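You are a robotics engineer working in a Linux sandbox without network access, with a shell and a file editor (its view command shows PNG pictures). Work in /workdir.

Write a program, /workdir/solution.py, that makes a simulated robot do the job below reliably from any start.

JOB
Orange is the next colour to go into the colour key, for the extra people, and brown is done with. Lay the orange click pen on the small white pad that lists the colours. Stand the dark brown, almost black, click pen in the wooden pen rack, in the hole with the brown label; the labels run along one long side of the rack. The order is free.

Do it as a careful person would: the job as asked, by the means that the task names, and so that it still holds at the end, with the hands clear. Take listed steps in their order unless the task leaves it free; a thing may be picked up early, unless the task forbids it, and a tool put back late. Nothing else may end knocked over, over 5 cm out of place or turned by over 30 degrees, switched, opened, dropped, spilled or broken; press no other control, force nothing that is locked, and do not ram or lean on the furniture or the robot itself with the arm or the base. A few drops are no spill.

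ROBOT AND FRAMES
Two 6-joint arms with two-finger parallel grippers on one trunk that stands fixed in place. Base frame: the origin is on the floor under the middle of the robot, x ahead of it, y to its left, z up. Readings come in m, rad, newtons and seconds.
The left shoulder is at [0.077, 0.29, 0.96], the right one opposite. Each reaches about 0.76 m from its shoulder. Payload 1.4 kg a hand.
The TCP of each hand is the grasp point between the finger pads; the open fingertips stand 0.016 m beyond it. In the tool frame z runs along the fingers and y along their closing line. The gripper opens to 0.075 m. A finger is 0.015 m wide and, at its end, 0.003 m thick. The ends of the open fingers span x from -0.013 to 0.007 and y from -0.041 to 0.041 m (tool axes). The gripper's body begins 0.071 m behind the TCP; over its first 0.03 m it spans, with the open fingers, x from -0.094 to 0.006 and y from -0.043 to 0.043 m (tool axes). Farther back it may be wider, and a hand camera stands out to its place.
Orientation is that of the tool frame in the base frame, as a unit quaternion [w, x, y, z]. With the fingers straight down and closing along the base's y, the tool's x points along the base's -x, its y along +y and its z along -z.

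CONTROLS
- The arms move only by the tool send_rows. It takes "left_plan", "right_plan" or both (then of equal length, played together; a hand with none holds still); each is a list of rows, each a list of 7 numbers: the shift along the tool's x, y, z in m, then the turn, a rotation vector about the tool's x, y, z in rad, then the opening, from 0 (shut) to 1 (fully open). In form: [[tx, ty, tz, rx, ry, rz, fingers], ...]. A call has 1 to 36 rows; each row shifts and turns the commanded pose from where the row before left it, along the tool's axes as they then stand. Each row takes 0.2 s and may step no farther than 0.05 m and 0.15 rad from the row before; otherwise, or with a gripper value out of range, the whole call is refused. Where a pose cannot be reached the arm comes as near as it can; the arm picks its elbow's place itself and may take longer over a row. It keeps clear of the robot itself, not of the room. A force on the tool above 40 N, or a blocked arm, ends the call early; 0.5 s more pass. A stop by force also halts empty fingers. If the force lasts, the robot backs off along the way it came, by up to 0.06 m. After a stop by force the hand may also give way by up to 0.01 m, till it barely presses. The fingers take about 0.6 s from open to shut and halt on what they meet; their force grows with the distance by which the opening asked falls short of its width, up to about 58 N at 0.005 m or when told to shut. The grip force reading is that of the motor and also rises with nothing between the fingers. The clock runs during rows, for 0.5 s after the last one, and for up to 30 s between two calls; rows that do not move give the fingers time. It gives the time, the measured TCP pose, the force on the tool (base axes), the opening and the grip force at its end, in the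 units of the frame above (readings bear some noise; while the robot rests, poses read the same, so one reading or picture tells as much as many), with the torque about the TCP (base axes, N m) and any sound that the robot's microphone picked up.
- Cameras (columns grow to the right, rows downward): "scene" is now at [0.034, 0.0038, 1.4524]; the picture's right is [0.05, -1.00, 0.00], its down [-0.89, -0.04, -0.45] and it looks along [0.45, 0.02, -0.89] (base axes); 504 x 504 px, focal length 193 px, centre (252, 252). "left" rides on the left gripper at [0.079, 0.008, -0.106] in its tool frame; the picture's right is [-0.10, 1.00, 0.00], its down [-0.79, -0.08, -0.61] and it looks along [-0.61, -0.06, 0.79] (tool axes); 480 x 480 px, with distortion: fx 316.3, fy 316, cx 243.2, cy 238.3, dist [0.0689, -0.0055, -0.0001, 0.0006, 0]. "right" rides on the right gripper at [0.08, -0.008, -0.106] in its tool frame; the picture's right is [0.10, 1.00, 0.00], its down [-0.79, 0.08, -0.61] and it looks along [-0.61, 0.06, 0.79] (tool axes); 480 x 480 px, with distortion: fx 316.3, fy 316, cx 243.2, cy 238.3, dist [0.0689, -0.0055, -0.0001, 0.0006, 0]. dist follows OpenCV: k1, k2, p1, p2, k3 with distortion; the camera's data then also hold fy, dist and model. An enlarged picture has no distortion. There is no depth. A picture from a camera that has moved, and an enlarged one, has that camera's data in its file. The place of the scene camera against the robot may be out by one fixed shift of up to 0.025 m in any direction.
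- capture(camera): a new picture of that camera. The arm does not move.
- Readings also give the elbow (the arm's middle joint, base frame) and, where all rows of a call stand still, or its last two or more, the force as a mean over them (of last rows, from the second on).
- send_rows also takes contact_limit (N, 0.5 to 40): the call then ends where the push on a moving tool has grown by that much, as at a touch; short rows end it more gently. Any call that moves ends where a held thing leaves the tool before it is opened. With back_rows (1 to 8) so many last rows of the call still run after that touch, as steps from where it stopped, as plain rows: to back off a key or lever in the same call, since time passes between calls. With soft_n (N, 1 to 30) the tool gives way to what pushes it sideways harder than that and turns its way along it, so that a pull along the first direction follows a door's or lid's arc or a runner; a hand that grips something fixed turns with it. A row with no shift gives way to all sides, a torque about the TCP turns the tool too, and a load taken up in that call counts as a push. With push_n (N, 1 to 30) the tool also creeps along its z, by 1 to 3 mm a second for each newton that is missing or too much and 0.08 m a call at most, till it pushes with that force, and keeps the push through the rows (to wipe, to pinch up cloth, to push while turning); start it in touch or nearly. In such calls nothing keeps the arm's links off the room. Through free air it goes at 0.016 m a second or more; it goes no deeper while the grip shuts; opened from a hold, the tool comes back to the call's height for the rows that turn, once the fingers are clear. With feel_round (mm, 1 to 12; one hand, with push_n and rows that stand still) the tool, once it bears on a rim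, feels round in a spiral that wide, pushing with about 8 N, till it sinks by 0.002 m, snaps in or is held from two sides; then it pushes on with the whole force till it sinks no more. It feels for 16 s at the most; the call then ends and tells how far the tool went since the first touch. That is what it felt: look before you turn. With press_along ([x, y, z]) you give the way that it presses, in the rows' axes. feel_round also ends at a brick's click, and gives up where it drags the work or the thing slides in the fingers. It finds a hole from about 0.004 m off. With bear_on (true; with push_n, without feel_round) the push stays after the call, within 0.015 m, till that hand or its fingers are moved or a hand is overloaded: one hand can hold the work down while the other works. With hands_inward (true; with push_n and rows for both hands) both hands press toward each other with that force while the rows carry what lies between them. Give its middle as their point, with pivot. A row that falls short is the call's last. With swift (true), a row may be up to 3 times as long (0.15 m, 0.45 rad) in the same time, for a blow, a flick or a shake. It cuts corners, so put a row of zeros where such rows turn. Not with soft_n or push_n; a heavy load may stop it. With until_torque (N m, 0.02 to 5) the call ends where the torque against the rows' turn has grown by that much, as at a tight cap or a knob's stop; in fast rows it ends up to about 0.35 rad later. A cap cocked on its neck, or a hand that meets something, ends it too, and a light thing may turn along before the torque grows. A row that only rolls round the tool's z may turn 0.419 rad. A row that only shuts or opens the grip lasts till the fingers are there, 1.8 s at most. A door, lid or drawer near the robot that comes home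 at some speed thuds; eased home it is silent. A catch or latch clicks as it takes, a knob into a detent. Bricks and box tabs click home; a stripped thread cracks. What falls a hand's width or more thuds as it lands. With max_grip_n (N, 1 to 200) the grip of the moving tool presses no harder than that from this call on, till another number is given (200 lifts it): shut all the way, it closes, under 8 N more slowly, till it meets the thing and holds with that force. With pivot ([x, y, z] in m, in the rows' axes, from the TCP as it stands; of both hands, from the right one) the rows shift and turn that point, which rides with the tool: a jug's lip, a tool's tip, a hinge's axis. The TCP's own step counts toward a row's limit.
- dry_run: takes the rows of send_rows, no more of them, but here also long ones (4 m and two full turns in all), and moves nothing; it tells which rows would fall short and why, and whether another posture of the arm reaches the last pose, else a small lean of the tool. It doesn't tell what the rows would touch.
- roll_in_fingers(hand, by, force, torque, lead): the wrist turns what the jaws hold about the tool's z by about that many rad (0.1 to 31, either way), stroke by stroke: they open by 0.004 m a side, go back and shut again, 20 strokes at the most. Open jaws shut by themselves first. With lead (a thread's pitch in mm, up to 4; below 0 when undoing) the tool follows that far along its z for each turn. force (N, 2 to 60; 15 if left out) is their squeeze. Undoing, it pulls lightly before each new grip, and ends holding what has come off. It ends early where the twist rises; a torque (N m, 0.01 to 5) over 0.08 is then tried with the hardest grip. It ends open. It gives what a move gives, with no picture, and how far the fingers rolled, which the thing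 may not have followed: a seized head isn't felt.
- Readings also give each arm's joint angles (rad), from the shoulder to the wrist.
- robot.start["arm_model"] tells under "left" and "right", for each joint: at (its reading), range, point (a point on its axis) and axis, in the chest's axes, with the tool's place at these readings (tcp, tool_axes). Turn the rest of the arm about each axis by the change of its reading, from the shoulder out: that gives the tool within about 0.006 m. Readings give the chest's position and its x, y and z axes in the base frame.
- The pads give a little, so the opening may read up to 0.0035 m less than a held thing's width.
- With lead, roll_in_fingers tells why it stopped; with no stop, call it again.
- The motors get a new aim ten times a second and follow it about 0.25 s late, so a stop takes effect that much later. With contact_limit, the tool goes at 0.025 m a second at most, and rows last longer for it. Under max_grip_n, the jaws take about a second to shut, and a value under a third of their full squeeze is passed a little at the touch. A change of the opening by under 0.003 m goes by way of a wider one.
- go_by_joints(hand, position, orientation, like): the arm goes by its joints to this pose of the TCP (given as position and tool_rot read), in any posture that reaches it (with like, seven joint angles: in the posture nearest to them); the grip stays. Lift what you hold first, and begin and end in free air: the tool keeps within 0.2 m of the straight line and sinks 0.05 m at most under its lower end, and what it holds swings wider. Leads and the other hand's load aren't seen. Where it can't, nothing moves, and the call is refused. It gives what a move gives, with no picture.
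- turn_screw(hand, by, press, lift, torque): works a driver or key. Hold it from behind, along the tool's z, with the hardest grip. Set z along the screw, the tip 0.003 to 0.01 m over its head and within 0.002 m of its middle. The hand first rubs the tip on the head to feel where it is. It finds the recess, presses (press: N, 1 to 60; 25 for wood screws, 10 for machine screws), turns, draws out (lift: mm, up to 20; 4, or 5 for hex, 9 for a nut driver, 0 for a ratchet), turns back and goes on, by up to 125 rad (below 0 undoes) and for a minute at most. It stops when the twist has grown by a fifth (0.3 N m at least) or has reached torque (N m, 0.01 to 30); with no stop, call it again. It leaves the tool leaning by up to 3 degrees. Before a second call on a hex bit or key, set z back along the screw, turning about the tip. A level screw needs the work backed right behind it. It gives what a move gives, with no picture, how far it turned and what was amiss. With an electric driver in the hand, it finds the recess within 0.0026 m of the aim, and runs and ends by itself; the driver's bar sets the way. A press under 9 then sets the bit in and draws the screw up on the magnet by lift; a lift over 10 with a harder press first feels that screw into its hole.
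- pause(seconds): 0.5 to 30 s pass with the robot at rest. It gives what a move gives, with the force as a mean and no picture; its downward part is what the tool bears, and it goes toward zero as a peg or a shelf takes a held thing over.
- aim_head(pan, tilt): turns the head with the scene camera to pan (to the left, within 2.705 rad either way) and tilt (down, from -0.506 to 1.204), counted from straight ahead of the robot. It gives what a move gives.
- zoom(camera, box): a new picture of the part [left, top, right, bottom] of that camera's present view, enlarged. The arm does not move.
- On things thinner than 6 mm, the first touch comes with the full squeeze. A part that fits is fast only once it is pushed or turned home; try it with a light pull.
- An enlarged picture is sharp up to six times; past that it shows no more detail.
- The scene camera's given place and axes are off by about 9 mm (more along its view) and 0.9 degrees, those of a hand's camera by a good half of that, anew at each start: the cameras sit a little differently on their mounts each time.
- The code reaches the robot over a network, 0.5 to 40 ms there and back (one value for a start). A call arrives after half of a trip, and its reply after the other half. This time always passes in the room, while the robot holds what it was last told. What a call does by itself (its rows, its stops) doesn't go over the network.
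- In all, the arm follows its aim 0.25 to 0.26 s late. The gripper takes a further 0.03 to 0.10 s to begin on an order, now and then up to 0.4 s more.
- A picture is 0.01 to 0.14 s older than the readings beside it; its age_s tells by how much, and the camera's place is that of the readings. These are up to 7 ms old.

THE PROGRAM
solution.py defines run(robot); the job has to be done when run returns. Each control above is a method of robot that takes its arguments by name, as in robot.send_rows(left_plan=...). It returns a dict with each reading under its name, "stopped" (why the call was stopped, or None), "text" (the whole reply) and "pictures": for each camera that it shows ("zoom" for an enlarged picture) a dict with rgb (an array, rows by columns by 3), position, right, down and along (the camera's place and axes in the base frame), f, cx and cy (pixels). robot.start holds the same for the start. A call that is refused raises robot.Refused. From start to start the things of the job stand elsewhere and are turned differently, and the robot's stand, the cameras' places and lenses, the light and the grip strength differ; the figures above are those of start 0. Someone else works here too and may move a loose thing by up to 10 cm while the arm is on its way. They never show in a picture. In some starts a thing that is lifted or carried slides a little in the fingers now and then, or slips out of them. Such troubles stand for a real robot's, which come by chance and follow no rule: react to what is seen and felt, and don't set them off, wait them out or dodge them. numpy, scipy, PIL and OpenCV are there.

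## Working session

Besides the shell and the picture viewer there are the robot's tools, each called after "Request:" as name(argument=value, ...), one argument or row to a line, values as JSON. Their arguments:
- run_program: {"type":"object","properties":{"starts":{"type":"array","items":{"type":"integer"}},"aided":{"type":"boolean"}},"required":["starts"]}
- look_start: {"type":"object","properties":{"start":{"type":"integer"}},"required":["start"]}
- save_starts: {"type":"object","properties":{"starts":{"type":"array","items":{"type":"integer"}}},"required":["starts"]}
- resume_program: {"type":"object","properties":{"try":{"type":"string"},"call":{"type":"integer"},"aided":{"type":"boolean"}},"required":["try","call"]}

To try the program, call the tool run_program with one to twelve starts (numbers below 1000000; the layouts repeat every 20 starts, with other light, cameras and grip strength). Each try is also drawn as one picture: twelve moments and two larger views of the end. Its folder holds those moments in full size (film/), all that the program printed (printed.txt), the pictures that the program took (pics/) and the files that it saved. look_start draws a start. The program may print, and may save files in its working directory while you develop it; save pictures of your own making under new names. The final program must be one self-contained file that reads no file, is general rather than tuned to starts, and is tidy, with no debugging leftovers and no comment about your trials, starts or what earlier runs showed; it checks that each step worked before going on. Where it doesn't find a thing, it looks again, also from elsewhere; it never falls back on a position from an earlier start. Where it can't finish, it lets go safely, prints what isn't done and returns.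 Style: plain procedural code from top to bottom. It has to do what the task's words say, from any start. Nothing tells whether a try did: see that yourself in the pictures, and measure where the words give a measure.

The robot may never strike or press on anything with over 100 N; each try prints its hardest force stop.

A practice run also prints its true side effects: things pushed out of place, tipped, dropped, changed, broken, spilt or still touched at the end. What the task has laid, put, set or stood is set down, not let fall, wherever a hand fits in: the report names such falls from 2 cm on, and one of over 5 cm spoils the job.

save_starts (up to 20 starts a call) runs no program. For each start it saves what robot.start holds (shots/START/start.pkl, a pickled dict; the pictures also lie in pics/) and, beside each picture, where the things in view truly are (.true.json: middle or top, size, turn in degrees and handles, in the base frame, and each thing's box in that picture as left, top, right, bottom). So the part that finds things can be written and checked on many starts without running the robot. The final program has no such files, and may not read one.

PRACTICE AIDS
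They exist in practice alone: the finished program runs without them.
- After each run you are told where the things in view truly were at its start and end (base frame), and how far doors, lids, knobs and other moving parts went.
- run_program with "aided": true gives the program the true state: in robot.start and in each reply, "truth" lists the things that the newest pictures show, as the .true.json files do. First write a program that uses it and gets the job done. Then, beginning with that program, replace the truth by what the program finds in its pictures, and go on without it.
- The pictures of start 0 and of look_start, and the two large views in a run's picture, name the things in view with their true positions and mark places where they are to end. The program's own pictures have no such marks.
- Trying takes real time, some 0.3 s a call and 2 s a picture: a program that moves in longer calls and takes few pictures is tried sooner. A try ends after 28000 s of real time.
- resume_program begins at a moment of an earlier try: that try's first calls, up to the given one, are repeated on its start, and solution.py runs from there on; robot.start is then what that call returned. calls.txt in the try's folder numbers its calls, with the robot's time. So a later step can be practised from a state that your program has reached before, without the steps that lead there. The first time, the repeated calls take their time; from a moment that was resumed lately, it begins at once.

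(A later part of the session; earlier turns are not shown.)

Request:
run_program(
  starts=[1000,2101,3202,4303,5404,6505,7606,8707,9808,10909],
)

```text
start 1000: the program ran to its end; ended at 312 s after 109 calls; force stops 0; side effects: none; picture: runs/024_start1000/film.png
truly, at the start (base frame, m): orange click pen middle [0.498, -0.135, 0.765], turned 164.0 degrees; color key pad middle [0.655, -0.12, 0.763], turned 59.0 degrees; brown click pen middle [0.418, -0.001, 0.765], turned -179.0 degrees; brown rack hole top [0.412, 0.21, 0.77], turned -45.0 degrees; pen rack middle [0.403, 0.219, 0.789], turned -45.0 degrees; brown pen clip middle [0.462, 0.0, 0.772], turned to -0.0 degrees (shut 0.0, open 9.0); lime green pen button middle [0.574, 0.121, 0.765], slid to -0.0 (shut 0.0, open 0.008); teal pen button middle [0.522, 0.266, 0.765], slid to -0.0 (shut 0.0, open 0.008); blue pen button middle [0.587, 0.134, 0.765], slid to 0.0035 (shut 0.0, open 0.008); blue pen clip middle [0.595, 0.12, 0.769], turned to -0.0 degrees (shut 0.0, open 9.0); lime green pen clip middle [0.594, 0.116, 0.765], turned to -0.0 degrees (shut 0.0, open 9.0); teal pen clip middle [0.53, 0.285, 0.769], turned to -0.0 degrees (shut 0.0, open 9.0); lime green click pen middle [0.627, 0.085, 0.765], turned -34.0 degrees; coaster middle [0.438, 0.382, 0.763], turned -45.0 degrees; blue click pen middle [0.635, 0.098, 0.765], turned -37.0 degrees; red click pen middle [0.578, 0.29, 0.765], turned 52.0 degrees
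truly, at the end (base frame, m): orange click pen middle [0.654, -0.113, 0.772], turned 166.0 degrees; color key pad middle [0.655, -0.122, 0.763], turned 59.0 degrees; brown click pen middle [0.415, 0.207, 0.837], turned 147.0 degrees; brown rack hole top [0.412, 0.21, 0.77], turned -45.0 degrees; yellow pencil middle [0.264, 0.569, 0.763], turned 48.0 degrees; notepad middle [0.347, 0.495, 0.763], turned -48.0 degrees; eraser middle [0.191, 0.587, 0.766], turned 35.0 degrees; coaster middle [0.438, 0.382, 0.763], turned -45.0 degrees; brown pen clip middle [0.418, 0.197, 0.881], turned to -0.0 degrees (shut 0.0, open 9.0); pen rack middle [0.403, 0.219, 0.789], turned -45.0 degrees; teal pen clip middle [0.53, 0.285, 0.769], turned to -0.0 degrees (shut 0.0, open 9.0); teal pen button middle [0.522, 0.266, 0.765], slid to -0.0 (shut 0.0, open 0.008); teal click pen middle [0.564, 0.314, 0.765], turned 49.0 degrees; purple pen button middle [0.535, 0.264, 0.765], slid to -0.0 (shut 0.0, open 0.008); purple pen clip middle [0.553, 0.274, 0.769], turned to -0.0 degrees (shut 0.0, open 9.0); red pen clip middle [0.548, 0.257, 0.771], turned to -0.0 degrees (shut 0.0, open 9.0)
truly, parts that move: brown pen clip turns from 0 (shut) to 9 (open) degrees: -0 at the start, -0 to -0 on the way, -0 at the end; lime green pen button slides from 0 (shut) to 8 (open) mm: -0 at the start, -0 to -0 on the way, -0 at the end; teal pen button slides from 0 (shut) to 8 (open) mm: -0 at the start, -0 to -0 on the way, -0 at the end; blue pen button slides from 0 (shut) to 8 (open) mm: 3.5 at the start, 3.5 to 3.5 on the way, 3.5 at the end; blue pen clip turns from 0 (shut) to 9 (open) degrees: -0 at the start, -0 to -0 on the way, -0 at the end; lime green pen clip turns from 0 (shut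) to 9 (open) degrees: -0 at the start, -0 to -0 on the way, -0 at the end; teal pen clip turns from 0 (shut) to 9 (open) degrees: -0 at the start, -0 to -0 on the way, -0 at the end; purple pen button slides from 0 (shut) to 8 (open) mm: -0 at the start, -0 to -0 on the way, -0 at the end

start 2101: the program ran to its end; ended at 317 s after 111 calls; force stops 0; side effects: none; picture: runs/024_start2101/film.png
truly, at the start (base frame, m): orange click pen middle [0.49, -0.087, 0.765], turned -58.0 degrees; color key pad middle [0.64, -0.277, 0.763], turned 42.0 degrees; brown click pen middle [0.443, 0.029, 0.765], turned -150.0 degrees; brown rack hole top [0.377, 0.175, 0.77], turned -45.0 degrees; pen rack middle [0.368, 0.184, 0.789], turned -45.0 degrees; orange pen clip middle [0.467, -0.049, 0.772], turned to -0.0 degrees (shut 0.0, open 9.0); orange pen button middle [0.457, -0.033, 0.765], slid to -0.0 (shut 0.0, open 0.008); brown pen clip middle [0.482, 0.051, 0.772], turned to -0.0 degrees (shut 0.0, open 9.0); brown pen button middle [0.499, 0.061, 0.765], slid to -0.0 (shut 0.0, open 0.008); teal pen button middle [0.487, 0.231, 0.765], slid to -0.0 (shut 0.0, open 0.008); red pen button middle [0.503, 0.205, 0.765], slid to -0.0 (shut 0.0, open 0.008); purple pen button middle [0.5, 0.229, 0.765], slid to -0.0 (shut 0.0, open 0.008); red pen clip middle [0.512, 0.222, 0.771], turned to -0.0 degrees (shut 0.0, open 9.0); lime green pen button middle [0.539, 0.085, 0.765], slid to -0.0 (shut 0.0, open 0.008); teal pen clip middle [0.495, 0.25, 0.769], turned to -0.0 degrees (shut 0.0, open 9.0); green pen button middle [0.532, 0.199, 0.765], slid to 0.0035 (shut 0.0, open 0.008)
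truly, at the end (base frame, m): orange click pen middle [0.641, -0.276, 0.772], turned -33.0 degrees; color key pad middle [0.638, -0.28, 0.763], turned 42.0 degrees; brown click pen middle [0.378, 0.172, 0.837], turned 153.0 degrees; brown rack hole top [0.377, 0.175, 0.77], turned -45.0 degrees; notepad middle [0.311, 0.46, 0.763], turned -48.0 degrees; yellow pencil middle [0.229, 0.533, 0.763], turned 48.0 degrees; eraser middle [0.155, 0.552, 0.766], turned 35.0 degrees; coaster middle [0.403, 0.347, 0.763], turned -45.0 degrees; brown pen clip middle [0.381, 0.164, 0.881], turned to -0.0 degrees (shut 0.0, open 9.0); pen rack middle [0.368, 0.184, 0.789], turned -45.0 degrees; teal pen clip middle [0.495, 0.25, 0.769], turned to -0.0 degrees (shut 0.0, open 9.0); teal pen button middle [0.487, 0.231, 0.765], slid to -0.0 (shut 0.0, open 0.008); teal click pen middle [0.529, 0.279, 0.765], turned 49.0 degrees; purple pen button middle [0.5, 0.229, 0.765], slid to -0.0 (shut 0.0, open 0.008); purple click pen middle [0.543, 0.276, 0.765], turned 48.0 degrees; purple pen clip middle [0.518, 0.239, 0.769], turned to -0.0 degrees (shut 0.0, open 9.0)
truly, parts that move: orange pen clip turns from 0 (shut) to 9 (open) degrees: -0 at the start, -0 to -0 on the way, -0 at the end; orange pen button slides from 0 (shut) to 8 (open) mm: -0 at the start, -0 to -0 on the way, -0 at the end; brown pen clip turns from 0 (shut) to 9 (open) degrees: -0 at the start, -0 to -0 on the way, -0 at the end; brown pen button slides from 0 (shut) to 8 (open) mm: -0 at the start, -0 to -0 on the way, -0 at the end; teal pen button slides from 0 (shut) to 8 (open) mm: -0 at the start, -0 to -0 on the way, -0 at the end; red pen button slides from 0 (shut) to 8 (open) mm: -0 at the start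, -0 to -0 on the way, -0 at the end; purple pen button slides from 0 (shut) to 8 (open) mm: -0 at the start, -0 to -0 on the way, -0 at the end; red pen clip turns from 0 (shut) to 9 (open) degrees: -0 at the start, -0 to -0 on the way, -0 at the end

start 3202: the program ran to its end; ended at 298 s after 105 calls; force stops 0; side effects: none; picture: runs/024_start3202/film.png
truly, at the start (base frame, m): orange click pen middle [0.413, -0.107, 0.765], turned -155.0 degrees; color key pad middle [0.605, -0.232, 0.763], turned -6.0 degrees; brown click pen middle [0.332, -0.028, 0.765], turned -81.0 degrees; brown rack hole top [0.342, 0.139, 0.77], turned -45.0 degrees; brown pen clip middle [0.326, 0.016, 0.772], turned to -0.0 degrees (shut 0.0, open 9.0); brown pen button middle [0.323, 0.035, 0.765], slid to -0.0 (shut 0.0, open 0.008); pen rack middle [0.332, 0.148, 0.789], turned -45.0 degrees; orange pen clip middle [0.454, -0.088, 0.772], turned to -0.0 degrees (shut 0.0, open 9.0); teal pen button middle [0.451, 0.195, 0.765], slid to -0.0 (shut 0.0, open 0.008); lime green pen button middle [0.503, 0.05, 0.765], slid to -0.0 (shut 0.0, open 0.008); blue pen button middle [0.516, 0.063, 0.765], slid to 0.0035 (shut 0.0, open 0.008); teal pen clip middle [0.459, 0.214, 0.769], turned to -0.0 degrees (shut 0.0, open 9.0); blue pen clip middle [0.525, 0.049, 0.769], turned to -0.0 degrees (shut 0.0, open 9.0); lime green pen clip middle [0.524, 0.045, 0.765], turned to -0.0 degrees (shut 0.0, open 9.0); coaster middle [0.368, 0.311, 0.763], turned -45.0 degrees; lime green click pen middle [0.557, 0.014, 0.765], turned -34.0 degrees
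truly, at the end (base frame, m): orange click pen middle [0.6, -0.233, 0.772], turned 85.0 degrees; color key pad middle [0.605, -0.232, 0.763], turned -6.0 degrees; brown click pen middle [0.346, 0.14, 0.837], turned -157.0 degrees; brown rack hole top [0.342, 0.139, 0.77], turned -45.0 degrees; notepad middle [0.276, 0.424, 0.763], turned -48.0 degrees; yellow pencil middle [0.194, 0.498, 0.763], turned 48.0 degrees; coaster middle [0.368, 0.311, 0.763], turned -45.0 degrees; pen rack middle [0.332, 0.148, 0.789], turned -45.0 degrees; teal pen clip middle [0.459, 0.214, 0.769], turned to -0.0 degrees (shut 0.0, open 9.0); teal click pen middle [0.494, 0.243, 0.765], turned 49.0 degrees; teal pen button middle [0.451, 0.195, 0.765], slid to -0.0 (shut 0.0, open 0.008); purple click pen middle [0.508, 0.241, 0.765], turned 48.0 degrees; purple pen button middle [0.465, 0.193, 0.765], slid to -0.0 (shut 0.0, open 0.008); purple pen clip middle [0.482, 0.203, 0.769], turned to -0.0 degrees (shut 0.0, open 9.0); red pen clip middle [0.477, 0.186, 0.771], turned to -0.0 degrees (shut 0.0, open 9.0); red click pen middle [0.507, 0.219, 0.765], turned 52.0 degrees
truly, parts that move: brown pen clip turns from 0 (shut) to 9 (open) degrees: -0 at the start, -0 to -0 on the way, -0 at the end; brown pen button slides from 0 (shut) to 8 (open) mm: -0 at the start, -0 to -0 on the way, -0 at the end; orange pen clip turns from 0 (shut) to 9 (open) degrees: -0 at the start, -0 to -0 on the way, -0 at the end; teal pen button slides from 0 (shut) to 8 (open) mm: -0 at the start, -0 to -0 on the way, -0 at the end; lime green pen button slides from 0 (shut) to 8 (open) mm: -0 at the start, -0 to -0 on the way, -0 at the end; blue pen button slides from 0 (shut) to 8 (open) mm: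 3.5 at the start, 3.5 to 3.5 on the way, 3.5 at the end; teal pen clip turns from 0 (shut) to 9 (open) degrees: -0 at the start, -0 to -0 on the way, -0 at the end; blue pen clip turns from 0 (shut) to 9 (open) degrees: -0 at the start, -0 to -0 on the way, -0 at the end

start 4303: the program ran to its end; ended at 529 s after 187 calls; force stops 0; side effects: none; picture: runs/024_start4303/film.png
truly, at the start (base frame, m): orange click pen middle [0.441, -0.024, 0.765], turned 87.0 degrees; color key pad middle [0.593, -0.262, 0.763], turned 95.0 degrees; brown click pen middle [0.316, 0.056, 0.765], turned 125.0 degrees; brown rack hole top [0.377, 0.175, 0.77], turned -45.0 degrees; pen rack middle [0.368, 0.184, 0.789], turned -45.0 degrees; brown pen clip middle [0.341, 0.019, 0.772], turned to -0.0 degrees (shut 0.0, open 9.0); brown pen button middle [0.352, 0.004, 0.765], slid to -0.0 (shut 0.0, open 0.008); orange pen clip middle [0.438, -0.069, 0.772], turned to -0.0 degrees (shut 0.0, open 9.0); orange pen button middle [0.437, -0.088, 0.765], slid to -0.0 (shut 0.0, open 0.008); teal pen button middle [0.487, 0.231, 0.765], slid to -0.0 (shut 0.0, open 0.008); red pen button middle [0.503, 0.205, 0.765], slid to -0.0 (shut 0.0, open 0.008); purple pen button middle [0.5, 0.229, 0.765], slid to -0.0 (shut 0.0, open 0.008); red pen clip middle [0.512, 0.222, 0.771], turned to -0.0 degrees (shut 0.0, open 9.0); lime green pen button middle [0.539, 0.085, 0.765], slid to -0.0 (shut 0.0, open 0.008); purple pen clip middle [0.518, 0.239, 0.769], turned to -0.0 degrees (shut 0.0, open 9.0); green pen button middle [0.532, 0.199, 0.765], slid to 0.0035 (shut 0.0, open 0.008)
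truly, at the end (base frame, m): orange click pen middle [0.594, -0.26, 0.772], turned 17.0 degrees; color key pad middle [0.592, -0.257, 0.763], turned 94.0 degrees; brown click pen middle [0.38, 0.172, 0.837], turned -171.0 degrees; brown rack hole top [0.375, 0.172, 0.77], turned -46.0 degrees; notepad middle [0.311, 0.46, 0.763], turned -48.0 degrees; yellow pencil middle [0.229, 0.533, 0.763], turned 48.0 degrees; coaster middle [0.403, 0.347, 0.763], turned -45.0 degrees; pen rack middle [0.366, 0.181, 0.789], turned -46.0 degrees; teal pen clip middle [0.495, 0.25, 0.769], turned to -0.0 degrees (shut 0.0, open 9.0); teal pen button middle [0.487, 0.231, 0.765], slid to -0.0 (shut 0.0, open 0.008); teal click pen middle [0.529, 0.279, 0.765], turned 49.0 degrees; purple pen button middle [0.5, 0.229, 0.765], slid to -0.0 (shut 0.0, open 0.008); purple click pen middle [0.543, 0.276, 0.765], turned 48.0 degrees; purple pen clip middle [0.518, 0.239, 0.769], turned to -0.0 degrees (shut 0.0, open 9.0); red pen clip middle [0.512, 0.222, 0.771], turned to -0.0 degrees (shut 0.0, open 9.0); red click pen middle [0.543, 0.255, 0.765], turned 52.0 degrees
truly, parts that move: brown pen clip turns from 0 (shut) to 9 (open) degrees: -0 at the start, -0 to -0 on the way, -0 at the end; brown pen button slides from 0 (shut) to 8 (open) mm: -0 at the start, -0 to -0 on the way, -0 at the end; orange pen clip turns from 0 (shut) to 9 (open) degrees: -0 at the start, -0 to -0 on the way, -0 at the end; orange pen button slides from 0 (shut) to 8 (open) mm: -0 at the start, -0 to -0 on the way, -0 at the end; teal pen button slides from 0 (shut) to 8 (open) mm: -0 at the start, -0 to -0 on the way, -0 at the end; red pen button slides from 0 (shut) to 8 (open) mm: -0 at the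 start, -0 to -0 on the way, -0 at the end; purple pen button slides from 0 (shut) to 8 (open) mm: -0 at the start, -0 to -0 on the way, -0 at the end; red pen clip turns from 0 (shut) to 9 (open) degrees: -0 at the start, -0 to -0 on the way, -0 at the end
Looking again, as the brown label is not where it was.
Looking again, as the brown label is not where it was.

start 5404: the program ran to its end; ended at 302 s after 103 calls; force stops 0; side effects: none; picture: runs/024_start5404/film.png
truly, at the start (base frame, m): orange click pen middle [0.413, -0.086, 0.765], turned -77.0 degrees; color key pad middle [0.576, -0.203, 0.763], turned -167.0 degrees; brown click pen middle [0.296, -0.037, 0.765], turned 60.0 degrees; brown rack hole top [0.342, 0.139, 0.77], turned -45.0 degrees; pen rack middle [0.332, 0.148, 0.789], turned -45.0 degrees; brown pen clip middle [0.274, -0.076, 0.772], turned to -0.0 degrees (shut 0.0, open 9.0); brown pen button middle [0.264, -0.092, 0.765], slid to -0.0 (shut 0.0, open 0.008); orange pen clip middle [0.402, -0.043, 0.772], turned to -0.0 degrees (shut 0.0, open 9.0); teal pen button middle [0.451, 0.195, 0.765], slid to -0.0 (shut 0.0, open 0.008); red pen button middle [0.468, 0.169, 0.765], slid to -0.0 (shut 0.0, open 0.008); orange pen button middle [0.398, -0.024, 0.765], slid to -0.0 (shut 0.0, open 0.008); purple pen button middle [0.465, 0.193, 0.765], slid to -0.0 (shut 0.0, open 0.008); teal pen clip middle [0.459, 0.214, 0.769], turned to -0.0 degrees (shut 0.0, open 9.0); red pen clip middle [0.477, 0.186, 0.771], turned to -0.0 degrees (shut 0.0, open 9.0); purple pen clip middle [0.482, 0.203, 0.769], turned to -0.0 degrees (shut 0.0, open 9.0); green pen button middle [0.497, 0.164, 0.765], slid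 to 0.0035 (shut 0.0, open 0.008)
truly, at the end (base frame, m): orange click pen middle [0.573, -0.203, 0.772], turned -78.0 degrees; color key pad middle [0.573, -0.204, 0.763], turned -167.0 degrees; brown click pen middle [0.347, 0.139, 0.837], turned 174.0 degrees; brown rack hole top [0.342, 0.139, 0.77], turned -45.0 degrees; notepad middle [0.276, 0.424, 0.763], turned -48.0 degrees; yellow pencil middle [0.194, 0.498, 0.763], turned 48.0 degrees; coaster middle [0.368, 0.311, 0.763], turned -45.0 degrees; pen rack middle [0.332, 0.148, 0.789], turned -45.0 degrees; teal pen clip middle [0.459, 0.214, 0.769], turned to -0.0 degrees (shut 0.0, open 9.0); teal click pen middle [0.494, 0.243, 0.765], turned 49.0 degrees; teal pen button middle [0.451, 0.195, 0.765], slid to -0.0 (shut 0.0, open 0.008); purple click pen middle [0.508, 0.241, 0.765], turned 48.0 degrees; purple pen button middle [0.465, 0.193, 0.765], slid to -0.0 (shut 0.0, open 0.008); purple pen clip middle [0.482, 0.203, 0.769], turned to -0.0 degrees (shut 0.0, open 9.0); red pen clip middle [0.477, 0.186, 0.771], turned to -0.0 degrees (shut 0.0, open 9.0); red click pen middle [0.507, 0.219, 0.765], turned 52.0 degrees
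truly, parts that move: brown pen clip turns from 0 (shut) to 9 (open) degrees: -0 at the start, -0 to -0 on the way, -0 at the end; brown pen button slides from 0 (shut) to 8 (open) mm: -0 at the start, -0 to -0 on the way, -0 at the end; orange pen clip turns from 0 (shut) to 9 (open) degrees: -0 at the start, -0 to -0 on the way, -0 at the end; teal pen button slides from 0 (shut) to 8 (open) mm: -0 at the start, -0 to -0 on the way, -0 at the end; red pen button slides from 0 (shut) to 8 (open) mm: -0 at the start, -0 to -0 on the way, -0 at the end; orange pen button slides from 0 (shut) to 8 (open) mm: -0 at the start, -0 to -0 on the way, -0 at the end; purple pen button slides from 0 (shut) to 8 (open) mm: -0 at the start, -0 to -0 on the way, -0 at the end; teal pen clip turns from 0 (shut) to 9 (open) degrees: -0 at the start, -0 to -0 on the way, -0 at the end

start 6505: the program ran to its end; ended at 303 s after 105 calls; force stops 0; side effects: none; picture: runs/024_start6505/film.png
truly, at the start (base frame, m): orange click pen middle [0.447, 0.04, 0.765], turned 85.0 degrees; color key pad middle [0.541, -0.118, 0.763], turned -133.0 degrees; brown click pen middle [0.285, 0.085, 0.765], turned 174.0 degrees; brown rack hole top [0.342, 0.21, 0.77], turned -45.0 degrees; pen rack middle [0.332, 0.219, 0.789], turned -45.0 degrees; teal pen button middle [0.451, 0.266, 0.765], slid to -0.0 (shut 0.0, open 0.008); brown pen clip middle [0.33, 0.08, 0.772], turned to -0.0 degrees (shut 0.0, open 9.0); teal pen clip middle [0.459, 0.285, 0.769], turned to -0.0 degrees (shut 0.0, open 9.0); red pen button middle [0.468, 0.24, 0.765], slid to -0.0 (shut 0.0, open 0.008); purple pen button middle [0.465, 0.264, 0.765], slid to -0.0 (shut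 0.0, open 0.008); red pen clip middle [0.477, 0.257, 0.771], turned to -0.0 degrees (shut 0.0, open 9.0); brown pen button middle [0.349, 0.078, 0.765], slid to -0.0 (shut 0.0, open 0.008); orange pen button middle [0.442, -0.024, 0.765], slid to -0.0 (shut 0.0, open 0.008); purple pen clip middle [0.482, 0.274, 0.769], turned to -0.0 degrees (shut 0.0, open 9.0); orange pen clip middle [0.444, -0.005, 0.772], turned to -0.0 degrees (shut 0.0, open 9.0); coaster middle [0.368, 0.382, 0.763], turned -45.0 degrees
truly, at the end (base frame, m): orange click pen middle [0.537, -0.128, 0.772], turned -43.0 degrees; color key pad middle [0.541, -0.118, 0.763], turned -133.0 degrees; brown click pen middle [0.345, 0.211, 0.837], turned -142.0 degrees; brown rack hole top [0.342, 0.21, 0.77], turned -45.0 degrees; notepad middle [0.276, 0.495, 0.763], turned -48.0 degrees; yellow pencil middle [0.194, 0.568, 0.763], turned 48.0 degrees; coaster middle [0.368, 0.382, 0.763], turned -45.0 degrees; pen rack middle [0.332, 0.219, 0.789], turned -45.0 degrees; teal pen clip middle [0.459, 0.285, 0.769], turned to -0.0 degrees (shut 0.0, open 9.0); teal pen button middle [0.451, 0.266, 0.765], slid to -0.0 (shut 0.0, open 0.008); teal click pen middle [0.494, 0.314, 0.765], turned 49.0 degrees; purple pen button middle [0.465, 0.264, 0.765], slid to -0.0 (shut 0.0, open 0.008); purple pen clip middle [0.482, 0.274, 0.769], turned to -0.0 degrees (shut 0.0, open 9.0); purple click pen middle [0.508, 0.311, 0.765], turned 48.0 degrees; red pen clip middle [0.477, 0.257, 0.771], turned to -0.0 degrees (shut 0.0, open 9.0); red click pen middle [0.507, 0.29, 0.765], turned 52.0 degrees
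truly, parts that move: teal pen button slides from 0 (shut) to 8 (open) mm: -0 at the start, -0 to -0 on the way, -0 at the end; brown pen clip turns from 0 (shut) to 9 (open) degrees: -0 at the start, -0 to -0 on the way, -0 at the end; teal pen clip turns from 0 (shut) to 9 (open) degrees: -0 at the start, -0 to -0 on the way, -0 at the end; red pen button slides from 0 (shut) to 8 (open) mm: -0 at the start, -0 to -0 on the way, -0 at the end; purple pen button slides from 0 (shut) to 8 (open) mm: -0 at the start, -0 to -0 on the way, -0 at the end; red pen clip turns from 0 (shut) to 9 (open) degrees: -0 at the start, -0 to -0 on the way, -0 at the end; brown pen button slides from 0 (shut) to 8 (open) mm: -0 at the start, -0 to -0 on the way, -0 at the end; orange pen button slides from 0 (shut) to 8 (open) mm: -0 at the start, -0 to -0 on the way, -0 at the end

start 7606: the program ran to its end; ended at 312 s after 109 calls; force stops 0; side effects: none; picture: runs/024_start7606/film.png
truly, at the start (base frame, m): orange click pen middle [0.396, -0.115, 0.765], turned 104.0 degrees; color key pad middle [0.65, -0.22, 0.763], turned 50.0 degrees; brown click pen middle [0.476, -0.007, 0.765], turned 37.0 degrees; brown rack hole top [0.377, 0.175, 0.77], turned -45.0 degrees; pen rack middle [0.368, 0.184, 0.789], turned -45.0 degrees; brown pen clip middle [0.44, -0.034, 0.772], turned to -0.0 degrees (shut 0.0, open 9.0); brown pen button middle [0.425, -0.046, 0.765], slid to -0.0 (shut 0.0, open 0.008); orange pen clip middle [0.406, -0.159, 0.772], turned to -0.0 degrees (shut 0.0, open 9.0); red pen button middle [0.503, 0.204, 0.765], slid to -0.0 (shut 0.0, open 0.008); teal pen button middle [0.487, 0.231, 0.765], slid to -0.0 (shut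 0.0, open 0.008); orange pen button middle [0.411, -0.177, 0.765], slid to -0.0 (shut 0.0, open 0.008); lime green pen button middle [0.539, 0.085, 0.765], slid to -0.0 (shut 0.0, open 0.008); purple pen button middle [0.5, 0.229, 0.765], slid to -0.0 (shut 0.0, open 0.008); red pen clip middle [0.512, 0.222, 0.771], turned to -0.0 degrees (shut 0.0, open 9.0); blue pen button middle [0.551, 0.099, 0.765], slid to 0.0035 (shut 0.0, open 0.008); green pen button middle [0.532, 0.199, 0.765], slid to 0.0035 (shut 0.0, open 0.008)
truly, at the end (base frame, m): orange click pen middle [0.651, -0.224, 0.772], turned -25.0 degrees; color key pad middle [0.649, -0.22, 0.763], turned 50.0 degrees; brown click pen middle [0.382, 0.175, 0.836], turned 179.0 degrees; brown rack hole top [0.377, 0.175, 0.77], turned -45.0 degrees; notepad middle [0.311, 0.46, 0.763], turned -48.0 degrees; yellow pencil middle [0.229, 0.533, 0.763], turned 48.0 degrees; coaster middle [0.403, 0.346, 0.763], turned -45.0 degrees; pen rack middle [0.368, 0.184, 0.789], turned -45.0 degrees; teal pen clip middle [0.495, 0.249, 0.769], turned to -0.0 degrees (shut 0.0, open 9.0); teal pen button middle [0.487, 0.231, 0.765], slid to -0.0 (shut 0.0, open 0.008); teal click pen middle [0.529, 0.279, 0.765], turned 49.0 degrees; purple pen button middle [0.5, 0.229, 0.765], slid to -0.0 (shut 0.0, open 0.008); purple click pen middle [0.543, 0.276, 0.765], turned 48.0 degrees; purple pen clip middle [0.518, 0.239, 0.769], turned to -0.0 degrees (shut 0.0, open 9.0); red pen clip middle [0.512, 0.222, 0.771], turned to -0.0 degrees (shut 0.0, open 9.0); red click pen middle [0.543, 0.255, 0.765], turned 52.0 degrees
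truly, parts that move: brown pen clip turns from 0 (shut) to 9 (open) degrees: -0 at the start, -0 to -0 on the way, -0 at the end; brown pen button slides from 0 (shut) to 8 (open) mm: -0 at the start, -0 to -0 on the way, -0 at the end; orange pen clip turns from 0 (shut) to 9 (open) degrees: -0 at the start, -0 to -0 on the way, -0 at the end; red pen button slides from 0 (shut) to 8 (open) mm: -0 at the start, -0 to -0 on the way, -0 at the end; teal pen button slides from 0 (shut) to 8 (open) mm: -0 at the start, -0 to -0 on the way, -0 at the end; orange pen button slides from 0 (shut) to 8 (open) mm: -0 at the start, -0 to -0 on the way, -0 at the end; lime green pen button slides from 0 (shut) to 8 (open) mm: -0 at the start, -0 to -0 on the way, -0 at the end; purple pen button slides from 0 (shut) to 8 (open) mm: -0 at the start, -0 to -0 on the way, -0 at the end

start 8707: the program ran to its end; ended at 431 s after 157 calls; force stops 0; side effects: none; picture: runs/024_start8707/film.png
truly, at the start (base frame, m): orange click pen middle [0.417, 0.031, 0.765], turned 70.0 degrees; color key pad middle [0.563, -0.081, 0.763], turned 157.0 degrees; brown click pen middle [0.34, 0.054, 0.765], turned -131.0 degrees; brown rack hole top [0.377, 0.246, 0.77], turned -45.0 degrees; orange pen button middle [0.395, -0.029, 0.765], slid to -0.0 (shut 0.0, open 0.008); orange pen clip middle [0.402, -0.011, 0.772], turned to -0.0 degrees (shut 0.0, open 9.0); pen rack middle [0.368, 0.255, 0.789], turned -45.0 degrees; brown pen clip middle [0.369, 0.088, 0.772], turned to -0.0 degrees (shut 0.0, open 9.0); brown pen button middle [0.382, 0.102, 0.765], slid to -0.0 (shut 0.0, open 0.008); teal pen button middle [0.487, 0.302, 0.765], slid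 to -0.0 (shut 0.0, open 0.008); teal pen clip middle [0.495, 0.32, 0.769], turned to -0.0 degrees (shut 0.0, open 9.0); red pen button middle [0.503, 0.275, 0.765], slid to -0.0 (shut 0.0, open 0.008); purple pen button middle [0.5, 0.3, 0.765], slid to -0.0 (shut 0.0, open 0.008); red pen clip middle [0.512, 0.293, 0.771], turned to -0.0 degrees (shut 0.0, open 9.0); coaster middle [0.403, 0.417, 0.763], turned -45.0 degrees; purple pen clip middle [0.517, 0.309, 0.769], turned to -0.0 degrees (shut 0.0, open 9.0)
truly, at the end (base frame, m): orange click pen middle [0.564, -0.079, 0.772], turned 67.0 degrees; color key pad middle [0.563, -0.081, 0.763], turned 157.0 degrees; brown click pen middle [0.38, 0.245, 0.837], turned -172.0 degrees; brown rack hole top [0.376, 0.245, 0.77], turned -45.0 degrees; notepad middle [0.311, 0.531, 0.763], turned -48.0 degrees; yellow pencil middle [0.229, 0.604, 0.763], turned 48.0 degrees; brown pen button middle [0.385, 0.246, 0.901], slid to -0.0 (shut 0.0, open 0.008); coaster middle [0.403, 0.417, 0.763], turned -45.0 degrees; pen rack middle [0.367, 0.254, 0.789], turned -45.0 degrees; teal pen clip middle [0.495, 0.32, 0.769], turned to -0.0 degrees (shut 0.0, open 9.0); teal pen button middle [0.487, 0.302, 0.765], slid to -0.0 (shut 0.0, open 0.008); purple pen button middle [0.5, 0.3, 0.765], slid to -0.0 (shut 0.0, open 0.008); teal click pen middle [0.529, 0.349, 0.765], turned 49.0 degrees; purple pen clip middle [0.517, 0.309, 0.769], turned to -0.0 degrees (shut 0.0, open 9.0); red pen clip middle [0.512, 0.293, 0.771], turned to -0.0 degrees (shut 0.0, open 9.0); purple click pen middle [0.543, 0.347, 0.765], turned 48.0 degrees
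truly, parts that move: orange pen button slides from 0 (shut) to 8 (open) mm: -0 at the start, -0 to -0 on the way, -0 at the end; orange pen clip turns from 0 (shut) to 9 (open) degrees: -0 at the start, -0 to -0 on the way, -0 at the end; brown pen clip turns from 0 (shut) to 9 (open) degrees: -0 at the start, -0 to -0 on the way, -0 at the end; brown pen button slides from 0 (shut) to 8 (open) mm: -0 at the start, -0 to -0 on the way, -0 at the end; teal pen button slides from 0 (shut) to 8 (open) mm: -0 at the start, -0 to -0 on the way, -0 at the end; teal pen clip turns from 0 (shut) to 9 (open) degrees: -0 at the start, -0 to -0 on the way, -0 at the end; red pen button slides from 0 (shut) to 8 (open) mm: -0 at the start, -0 to -0 on the way, -0 at the end; purple pen button slides from 0 (shut) to 8 (open) mm: -0 at the start, -0 to -0 on the way, -0 at the end
Looking again, as the brown label is not where it was.

start 9808: the program ran to its end; ended at 231 s after 86 calls; force stops 0; side effects: none; picture: runs/024_start9808/film.png
truly, at the start (base frame, m): orange click pen middle [0.586, -0.053, 0.765], turned -37.0 degrees; color key pad middle [0.579, -0.182, 0.763], turned -143.0 degrees; brown click pen middle [0.339, 0.07, 0.765], turned -36.0 degrees; brown rack hole top [0.377, 0.175, 0.77], turned -45.0 degrees; brown pen clip middle [0.303, 0.096, 0.772], turned to -0.0 degrees (shut 0.0, open 9.0); brown pen button middle [0.288, 0.108, 0.765], slid to -0.0 (shut 0.0, open 0.008); pen rack middle [0.368, 0.184, 0.789], turned -45.0 degrees; orange pen button middle [0.535, -0.015, 0.765], slid to -0.0 (shut 0.0, open 0.008); orange pen clip middle [0.551, -0.027, 0.772], turned to -0.0 degrees (shut 0.0, open 9.0);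 teal pen button middle [0.487, 0.231, 0.765], slid to -0.0 (shut 0.0, open 0.008); red pen button middle [0.503, 0.205, 0.765], slid to -0.0 (shut 0.0, open 0.008); purple pen button middle [0.5, 0.229, 0.765], slid to -0.0 (shut 0.0, open 0.008); lime green pen button middle [0.539, 0.085, 0.765], slid to -0.0 (shut 0.0, open 0.008); red pen clip middle [0.512, 0.222, 0.771], turned to -0.0 degrees (shut 0.0, open 9.0); coaster middle [0.403, 0.347, 0.763], turned -45.0 degrees; purple pen clip middle [0.518, 0.239, 0.769], turned to -0.0 degrees (shut 0.0, open 9.0)
truly, at the end (base frame, m): orange click pen middle [0.577, -0.184, 0.772], turned -51.0 degrees; color key pad middle [0.579, -0.183, 0.763], turned -143.0 degrees; brown click pen middle [0.382, 0.175, 0.836], turned -178.0 degrees; brown rack hole top [0.377, 0.175, 0.77], turned -45.0 degrees; yellow pencil middle [0.229, 0.533, 0.763], turned 48.0 degrees; notepad middle [0.311, 0.46, 0.763], turned -48.0 degrees; eraser middle [0.155, 0.552, 0.766], turned 35.0 degrees; coaster middle [0.403, 0.347, 0.763], turned -45.0 degrees; brown pen button middle [0.392, 0.175, 0.9], slid to -0.0 (shut 0.0, open 0.008); brown pen clip middle [0.391, 0.168, 0.88], turned to -0.0 degrees (shut 0.0, open 9.0); pen rack middle [0.368, 0.184, 0.789], turned -45.0 degrees; teal pen clip middle [0.495, 0.25, 0.769], turned to -0.0 degrees (shut 0.0, open 9.0); teal pen button middle [0.487, 0.231, 0.765], slid to -0.0 (shut 0.0, open 0.008); teal click pen middle [0.529, 0.279, 0.765], turned 49.0 degrees; purple pen button middle [0.5, 0.229, 0.765], slid to -0.0 (shut 0.0, open 0.008); purple click pen middle [0.543, 0.276, 0.765], turned 48.0 degrees
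truly, parts that move: brown pen clip turns from 0 (shut) to 9 (open) degrees: -0 at the start, -0 to -0 on the way, -0 at the end; brown pen button slides from 0 (shut) to 8 (open) mm: -0 at the start, -0 to -0 on the way, -0 at the end; orange pen button slides from 0 (shut) to 8 (open) mm: -0 at the start, -0 to -0 on the way, -0 at the end; orange pen clip turns from 0 (shut) to 9 (open) degrees: -0 at the start, -0 to -0 on the way, -0 at the end; teal pen button slides from 0 (shut) to 8 (open) mm: -0 at the start, -0 to -0 on the way, -0 at the end; red pen button slides from 0 (shut) to 8 (open) mm: -0 at the start, -0 to -0 on the way, -0 at the end; purple pen button slides from 0 (shut) to 8 (open) mm: -0 at the start, -0 to -0 on the way, -0 at the end; lime green pen button slides from 0 (shut) to 8 (open) mm: -0 at the start, -0 to -0 on the way, -0 at the end

start 10909: the program ran to its end; ended at 414 s after 143 calls; force stops 0; side effects: none; picture: runs/024_start10909/film.png
truly, at the start (base frame, m): orange click pen middle [0.493, -0.019, 0.765], turned 75.0 degrees; color key pad middle [0.647, -0.242, 0.763], turned -127.0 degrees; brown click pen middle [0.377, 0.036, 0.765], turned -2.0 degrees; brown rack hole top [0.377, 0.175, 0.77], turned -45.0 degrees; brown pen clip middle [0.332, 0.038, 0.772], turned to -0.0 degrees (shut 0.0, open 9.0); brown pen button middle [0.313, 0.039, 0.765], slid to -0.0 (shut 0.0, open 0.008); pen rack middle [0.368, 0.184, 0.789], turned -45.0 degrees; orange pen button middle [0.476, -0.081, 0.765], slid to -0.0 (shut 0.0, open 0.008); orange pen clip middle [0.481, -0.062, 0.772], turned to -0.0 degrees (shut 0.0, open 9.0); lime green pen button middle [0.539, 0.085, 0.765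], slid to -0.0 (shut 0.0, open 0.008); teal pen clip middle [0.495, 0.25, 0.769], turned to -0.0 degrees (shut 0.0, open 9.0); blue pen button middle [0.551, 0.099, 0.765], slid to 0.0035 (shut 0.0, open 0.008); blue pen clip middle [0.56, 0.084, 0.769], turned to -0.0 degrees (shut 0.0, open 9.0); green pen button middle [0.532, 0.199, 0.765], slid to 0.0035 (shut 0.0, open 0.008); lime green pen clip middle [0.559, 0.081, 0.765], turned to -0.0 degrees (shut 0.0, open 9.0); green pen clip middle [0.547, 0.207, 0.769], turned to -0.0 degrees (shut 0.0, open 9.0)
truly, at the end (base frame, m): orange click pen middle [0.647, -0.244, 0.772], turned -36.0 degrees; color key pad middle [0.647, -0.243, 0.763], turned -127.0 degrees; brown click pen middle [0.38, 0.174, 0.837], turned -169.0 degrees; brown rack hole top [0.376, 0.174, 0.77], turned -45.0 degrees; notepad middle [0.311, 0.46, 0.763], turned -48.0 degrees; yellow pencil middle [0.229, 0.533, 0.763], turned 48.0 degrees; coaster middle [0.403, 0.347, 0.763], turned -45.0 degrees; brown pen clip middle [0.377, 0.179, 0.882], turned to -0.0 degrees (shut 0.0, open 9.0); pen rack middle [0.367, 0.183, 0.789], turned -45.0 degrees; teal pen clip middle [0.495, 0.25, 0.769], turned to -0.0 degrees (shut 0.0, open 9.0); teal pen button middle [0.487, 0.231, 0.765], slid to -0.0 (shut 0.0, open 0.008); teal click pen middle [0.529, 0.279, 0.765], turned 49.0 degrees; purple pen button middle [0.5, 0.229, 0.765], slid to -0.0 (shut 0.0, open 0.008); purple click pen middle [0.543, 0.276, 0.765], turned 48.0 degrees; purple pen clip middle [0.518, 0.239, 0.769], turned to -0.0 degrees (shut 0.0, open 9.0); red pen clip middle [0.512, 0.222, 0.771], turned to -0.0 degrees (shut 0.0, open 9.0)
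truly, parts that move: brown pen clip turns from 0 (shut) to 9 (open) degrees: -0 at the start, -0 to -0 on the way, -0 at the end; brown pen button slides from 0 (shut) to 8 (open) mm: -0 at the start, -0 to -0 on the way, -0 at the end; orange pen button slides from 0 (shut) to 8 (open) mm: -0 at the start, -0 to -0 on the way, -0 at the end; orange pen clip turns from 0 (shut) to 9 (open) degrees: -0 at the start, -0 to -0 on the way, -0 at the end; lime green pen button slides from 0 (shut) to 8 (open) mm: -0 at the start, -0 to -0 on the way, -0 at the end; teal pen clip turns from 0 (shut) to 9 (open) degrees: -0 at the start, -0 to -0 on the way, -0 at the end; blue pen button slides from 0 (shut) to 8 (open) mm: 3.5 at the start, 3.5 to 3.5 on the way, 3.5 at the end; blue pen clip turns from 0 (shut) to 9 (open) degrees: -0 at the start, -0 to -0 on the way, -0 at the end
Looking again, as the brown label is not where it was.
```

```bash
cd /workdir; for s in 4303 8707 10909; do echo == $s; cat runs/024_start$s/printed.txt; awk '{printf "%s:%s ", $1,substr($4,1,6)}' runs/024_start$s/calls.txt; echo; ls runs/024_start$s/pics | grep png | tr '\n' ' '; echo; done
```

```text
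== 4303
Looking again, as the brown label is not where it was.
Looking again, as the brown label is not where it was.
1:go_by_ 2:go_by_ 3:aim_he 4:captur 5:send_r 6:send_r 7:zoom 8:zoom 9:zoom 10:zoom 11:zoom 12:zoom 13:zoom 14:send_r 15:captur 16:send_r 17:captur 18:captur 19:send_r 20:send_r 21:captur 22:send_r 23:captur 24:captur 25:send_r 26:send_r 27:captur 28:send_r 29:send_r 30:send_r 31:send_r 32:captur 33:send_r 34:send_r 35:send_r 36:send_r 37:captur 38:send_r 39:captur 40:send_r 41:send_r 42:send_r 43:send_r 44:zoom 45:zoom 46:zoom 47:zoom 48:zoom 49:zoom 50:send_r 51:captur 52:send_r 53:captur 54:send_r 55:send_r 56:send_r 57:captur 58:send_r 59:send_r 60:send_r 61:zoom 62:send_r 63:send_r 64:zoom 65:zoom 66:send_r 67:zoom 68:zoom 69:send_r 70:zoom 71:send_r 72:send_r 73:send_r 74:captur 75:send_r 76:captur 77:send_r 78:send_r 79:send_r 80:send_r 81:send_r 82:zoom 83:zoom 84:zoom 85:zoom 86:zoom 87:zoom 88:send_r 89:captur 90:send_r 91:captur 92:send_r 93:send_r 94:captur 95:send_r 96:send_r 97:send_r 98:zoom 99:send_r 100:zoom 101:zoom 102:send_r 103:send_r 104:send_r 105:zoom 106:zoom 107:send_r 108:zoom 109:zoom 110:send_r 111:zoom 112:send_r 113:send_r 114:send_r 115:captur 116:send_r 117:captur 118:send_r 119:send_r 120:send_r 121:send_r 122:send_r 123:zoom 124:zoom 125:zoom 126:zoom 127:zoom 128:zoom 129:send_r 130:captur 131:send_r 132:send_r 133:send_r 134:captur 135:send_r 136:send_r 137:send_r 138:send_r 139:captur 140:send_r 141:captur 142:send_r 143:send_r 144:send_r 145:send_r 146:zoom 147:zoom 148:zoom 149:zoom 150:zoom 151:zoom 152:send_r 153:captur 154:send_r 155:captur 156:send_r 157:send_r 158:captur 159:send_r 160:send_r 161:send_r 162:zoom 163:send_r 164:zoom 165:zoom 166:send_r 167:send_r 168:zoom 169:zoom 170:send_r 171:zoom 172:zoom 173:send_r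 174:zoom 175:zoom 176:send_r 177:send_r 178:send_r 179:send_r 180:send_r 181:send_r 182:zoom 183:zoom 184:zoom 185:zoom 186:zoom 187:zoom 
000_left.png 000_right.png 000_scene.png 004_scene.png 008_zoom.png 009_zoom.png 010_zoom.png 011_zoom.png 012_zoom.png 013_zoom.png 014_zoom.png 018_right.png 020_right.png 021_right.png 025_left.png 028_left.png 029_left.png 033_right.png 040_right.png 047_right.png 049_right.png 056_zoom.png 057_zoom.png 058_zoom.png 059_zoom.png 060_zoom.png 061_zoom.png 064_left.png 066_right.png 071_right.png 076_zoom.png 080_zoom.png 081_zoom.png 083_zoom.png 084_zoom.png 086_zoom.png 091_right.png 094_right.png 101_zoom.png 102_zoom.png 103_zoom.png 104_zoom.png 105_zoom.png 106_zoom.png 109_left.png 111_right.png 115_right.png 119_zoom.png 122_zoom.png 123_zoom.png 127_zoom.png 128_zoom.png 130_zoom.png 131_zoom.png 134_zoom.png 138_right.png 140_right.png 147_zoom.png 148_zoom.png 149_zoom.png 150_zoom.png 151_zoom.png 152_zoom.png 155_right.png 159_right.png 165_right.png 167_right.png 172_zoom.png 173_zoom.png 174_zoom.png 175_zoom.png 176_zoom.png 177_zoom.png 180_left.png 182_right.png 185_right.png 189_zoom.png 192_zoom.png 193_zoom.png 196_zoom.png 197_zoom.png 199_zoom.png 200_zoom.png 202_zoom.png 203_zoom.png 211_zoom.png 212_zoom.png 213_zoom.png 214_zoom.png 215_zoom.png 216_zoom.png 
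== 8707
Looking again, as the brown label is not where it was.
1:go_by_ 2:go_by_ 3:aim_he 4:captur 5:send_r 6:send_r 7:zoom 8:zoom 9:zoom 10:zoom 11:zoom 12:zoom 13:zoom 14:send_r 15:captur 16:send_r 17:captur 18:captur 19:send_r 20:send_r 21:captur 22:send_r 23:captur 24:captur 25:send_r 26:send_r 27:captur 28:send_r 29:send_r 30:send_r 31:captur 32:send_r 33:send_r 34:send_r 35:send_r 36:captur 37:send_r 38:captur 39:send_r 40:send_r 41:send_r 42:send_r 43:send_r 44:zoom 45:zoom 46:zoom 47:zoom 48:zoom 49:zoom 50:send_r 51:captur 52:send_r 53:send_r 54:captur 55:send_r 56:send_r 57:send_r 58:send_r 59:captur 60:send_r 61:captur 62:send_r 63:send_r 64:send_r 65:send_r 66:send_r 67:zoom 68:zoom 69:zoom 70:zoom 71:zoom 72:zoom 73:send_r 74:captur 75:send_r 76:captur 77:send_r 78:send_r 79:send_r 80:send_r 81:captur 82:send_r 83:send_r 84:captur 85:send_r 86:send_r 87:send_r 88:send_r 89:zoom 90:send_r 91:send_r 92:zoom 93:zoom 94:send_r 95:send_r 96:send_r 97:zoom 98:zoom 99:send_r 100:zoom 101:send_r 102:send_r 103:send_r 104:captur 105:send_r 106:captur 107:send_r 108:send_r 109:send_r 110:send_r 111:send_r 112:send_r 113:zoom 114:zoom 115:zoom 116:zoom 117:zoom 118:zoom 119:send_r 120:captur 121:send_r 122:send_r 123:captur 124:send_r 125:send_r 126:send_r 127:send_r 128:captur 129:send_r 130:send_r 131:send_r 132:zoom 133:send_r 134:zoom 135:zoom 136:send_r 137:send_r 138:zoom 139:zoom 140:send_r 141:zoom 142:zoom 143:send_r 144:zoom 145:zoom 146:send_r 147:send_r 148:send_r 149:send_r 150:send_r 151:send_r 152:zoom 153:zoom 154:zoom 155:zoom 156:zoom 157:zoom 
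000_left.png 000_right.png 000_scene.png 004_scene.png 008_zoom.png 009_zoom.png 010_zoom.png 011_zoom.png 012_zoom.png 013_zoom.png 014_zoom.png 018_right.png 020_right.png 021_right.png 025_left.png 027_left.png 028_left.png 033_right.png 039_right.png 045_right.png 048_right.png 055_zoom.png 056_zoom.png 057_zoom.png 058_zoom.png 059_zoom.png 060_zoom.png 063_left.png 067_left.png 073_left.png 075_left.png 083_zoom.png 084_zoom.png 085_zoom.png 086_zoom.png 087_zoom.png 088_zoom.png 091_left.png 093_right.png 099_right.png 103_right.png 108_zoom.png 112_zoom.png 113_zoom.png 117_zoom.png 118_zoom.png 121_zoom.png 125_right.png 127_right.png 135_zoom.png 136_zoom.png 137_zoom.png 138_zoom.png 139_zoom.png 140_zoom.png 143_left.png 146_right.png 152_right.png 156_zoom.png 159_zoom.png 160_zoom.png 163_zoom.png 164_zoom.png 166_zoom.png 167_zoom.png 169_zoom.png 170_zoom.png 178_zoom.png 179_zoom.png 180_zoom.png 181_zoom.png 182_zoom.png 183_zoom.png 
== 10909
Looking again, as the brown label is not where it was.
1:go_by_ 2:go_by_ 3:aim_he 4:captur 5:send_r 6:send_r 7:zoom 8:zoom 9:zoom 10:zoom 11:zoom 12:zoom 13:zoom 14:send_r 15:captur 16:send_r 17:captur 18:captur 19:send_r 20:send_r 21:captur 22:send_r 23:captur 24:captur 25:send_r 26:send_r 27:captur 28:send_r 29:send_r 30:send_r 31:send_r 32:captur 33:send_r 34:send_r 35:send_r 36:send_r 37:captur 38:send_r 39:captur 40:send_r 41:send_r 42:send_r 43:send_r 44:zoom 45:zoom 46:zoom 47:zoom 48:zoom 49:zoom 50:send_r 51:captur 52:send_r 53:send_r 54:send_r 55:captur 56:send_r 57:send_r 58:send_r 59:send_r 60:captur 61:send_r 62:captur 63:send_r 64:send_r 65:send_r 66:send_r 67:zoom 68:zoom 69:zoom 70:zoom 71:zoom 72:zoom 73:send_r 74:captur 75:send_r 76:captur 77:send_r 78:send_r 79:captur 80:send_r 81:send_r 82:send_r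 83:send_r 84:zoom 85:send_r 86:zoom 87:zoom 88:send_r 89:send_r 90:zoom 91:zoom 92:send_r 93:zoom 94:send_r 95:send_r 96:send_r 97:captur 98:send_r 99:captur 100:send_r 101:send_r 102:send_r 103:send_r 104:send_r 105:zoom 106:zoom 107:zoom 108:zoom 109:zoom 110:zoom 111:send_r 112:captur 113:send_r 114:captur 115:send_r 116:send_r 117:send_r 118:captur 119:send_r 120:send_r 121:send_r 122:zoom 123:send_r 124:zoom 125:zoom 126:send_r 127:zoom 128:zoom 129:send_r 130:zoom 131:zoom 132:send_r 133:send_r 134:send_r 135:send_r 136:send_r 137:send_r 138:zoom 139:zoom 140:zoom 141:zoom 142:zoom 143:zoom 
000_left.png 000_right.png 000_scene.png 004_scene.png 008_zoom.png 009_zoom.png 010_zoom.png 011_zoom.png 012_zoom.png 013_zoom.png 014_zoom.png 018_right.png 020_right.png 021_right.png 025_left.png 027_left.png 028_left.png 033_right.png 040_right.png 047_right.png 049_right.png 056_zoom.png 057_zoom.png 058_zoom.png 059_zoom.png 060_zoom.png 061_zoom.png 064_right.png 069_right.png 075_right.png 077_right.png 083_zoom.png 084_zoom.png 085_zoom.png 086_zoom.png 087_zoom.png 088_zoom.png 091_left.png 093_right.png 097_right.png 102_zoom.png 105_zoom.png 106_zoom.png 109_zoom.png 110_zoom.png 112_zoom.png 117_right.png 119_right.png 126_zoom.png 127_zoom.png 128_zoom.png 129_zoom.png 130_zoom.png 131_zoom.png 134_left.png 136_right.png 141_right.png 145_zoom.png 147_zoom.png 148_zoom.png 151_zoom.png 152_zoom.png 154_zoom.png 155_zoom.png 163_zoom.png 164_zoom.png 165_zoom.png 166_zoom.png 167_zoom.png 168_zoom.png 
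```

View /workdir/runs/024_start4303/film.png

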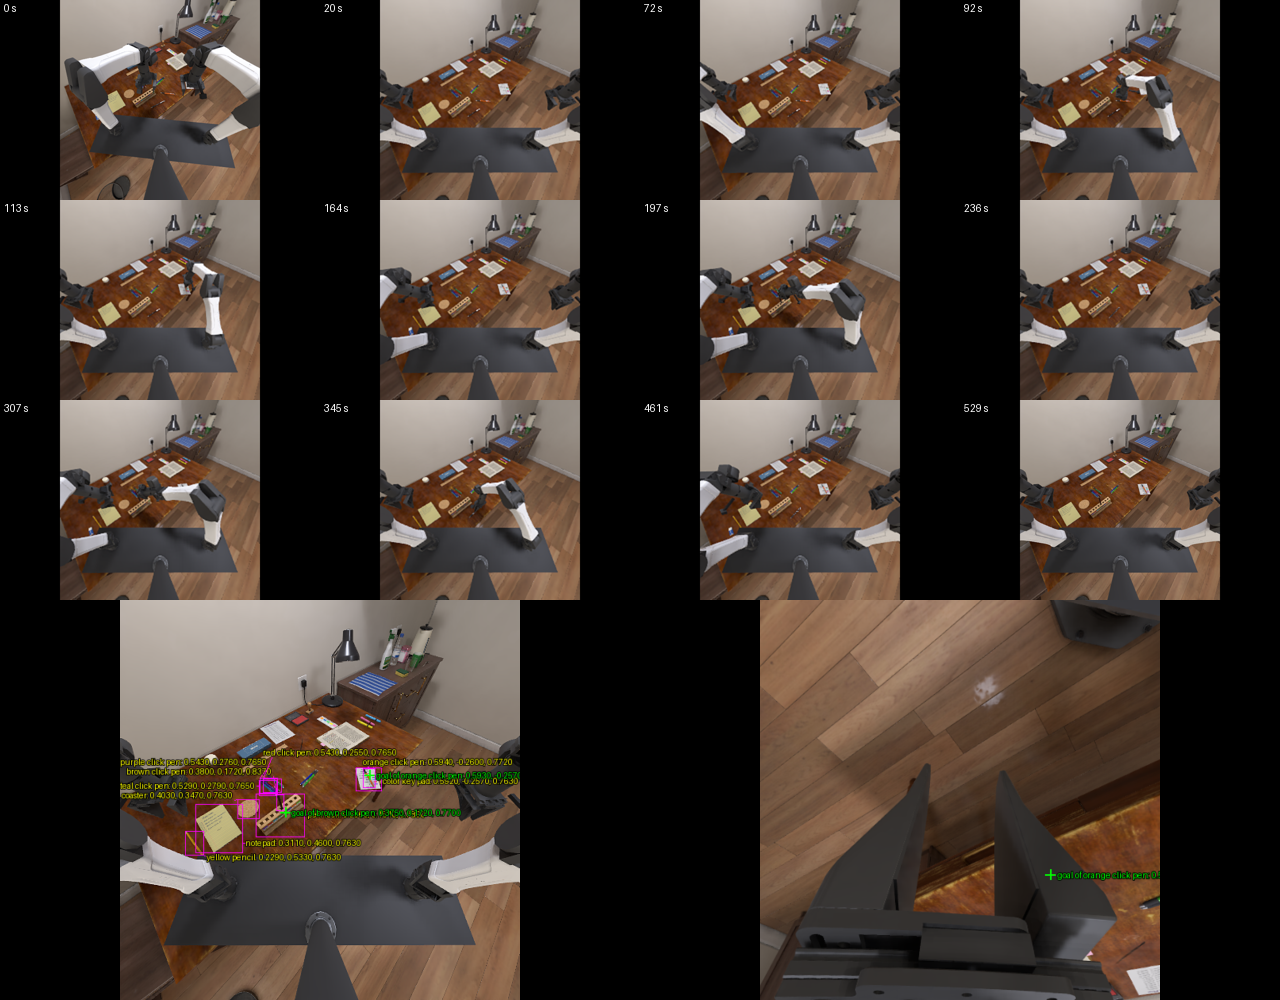

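```bash
cd /workdir; python3 - <<'E'
import cv2,numpy as np
L=[('4303','083'),('4303','086'),('4303','134'),('4303','202'),('8707','117'),('8707','121'),('10909','109'),('10909','112'),('10909','154')]
ims=[cv2.resize(cv2.imread(f'runs/024_start{s}/pics/{n}_zoom.png'),(480,480)) for s,n in L]
for im,(s,n) in zip(ims,L):cv2.putText(im,s+' '+n,(5,20),0,0.6,(0,255,255),2)
cv2.imwrite('dev/t.png',np.vstack([np.hstack(ims[i:i+3]) for i in (0,3,6)]))
E
```

```text
(no output)
```

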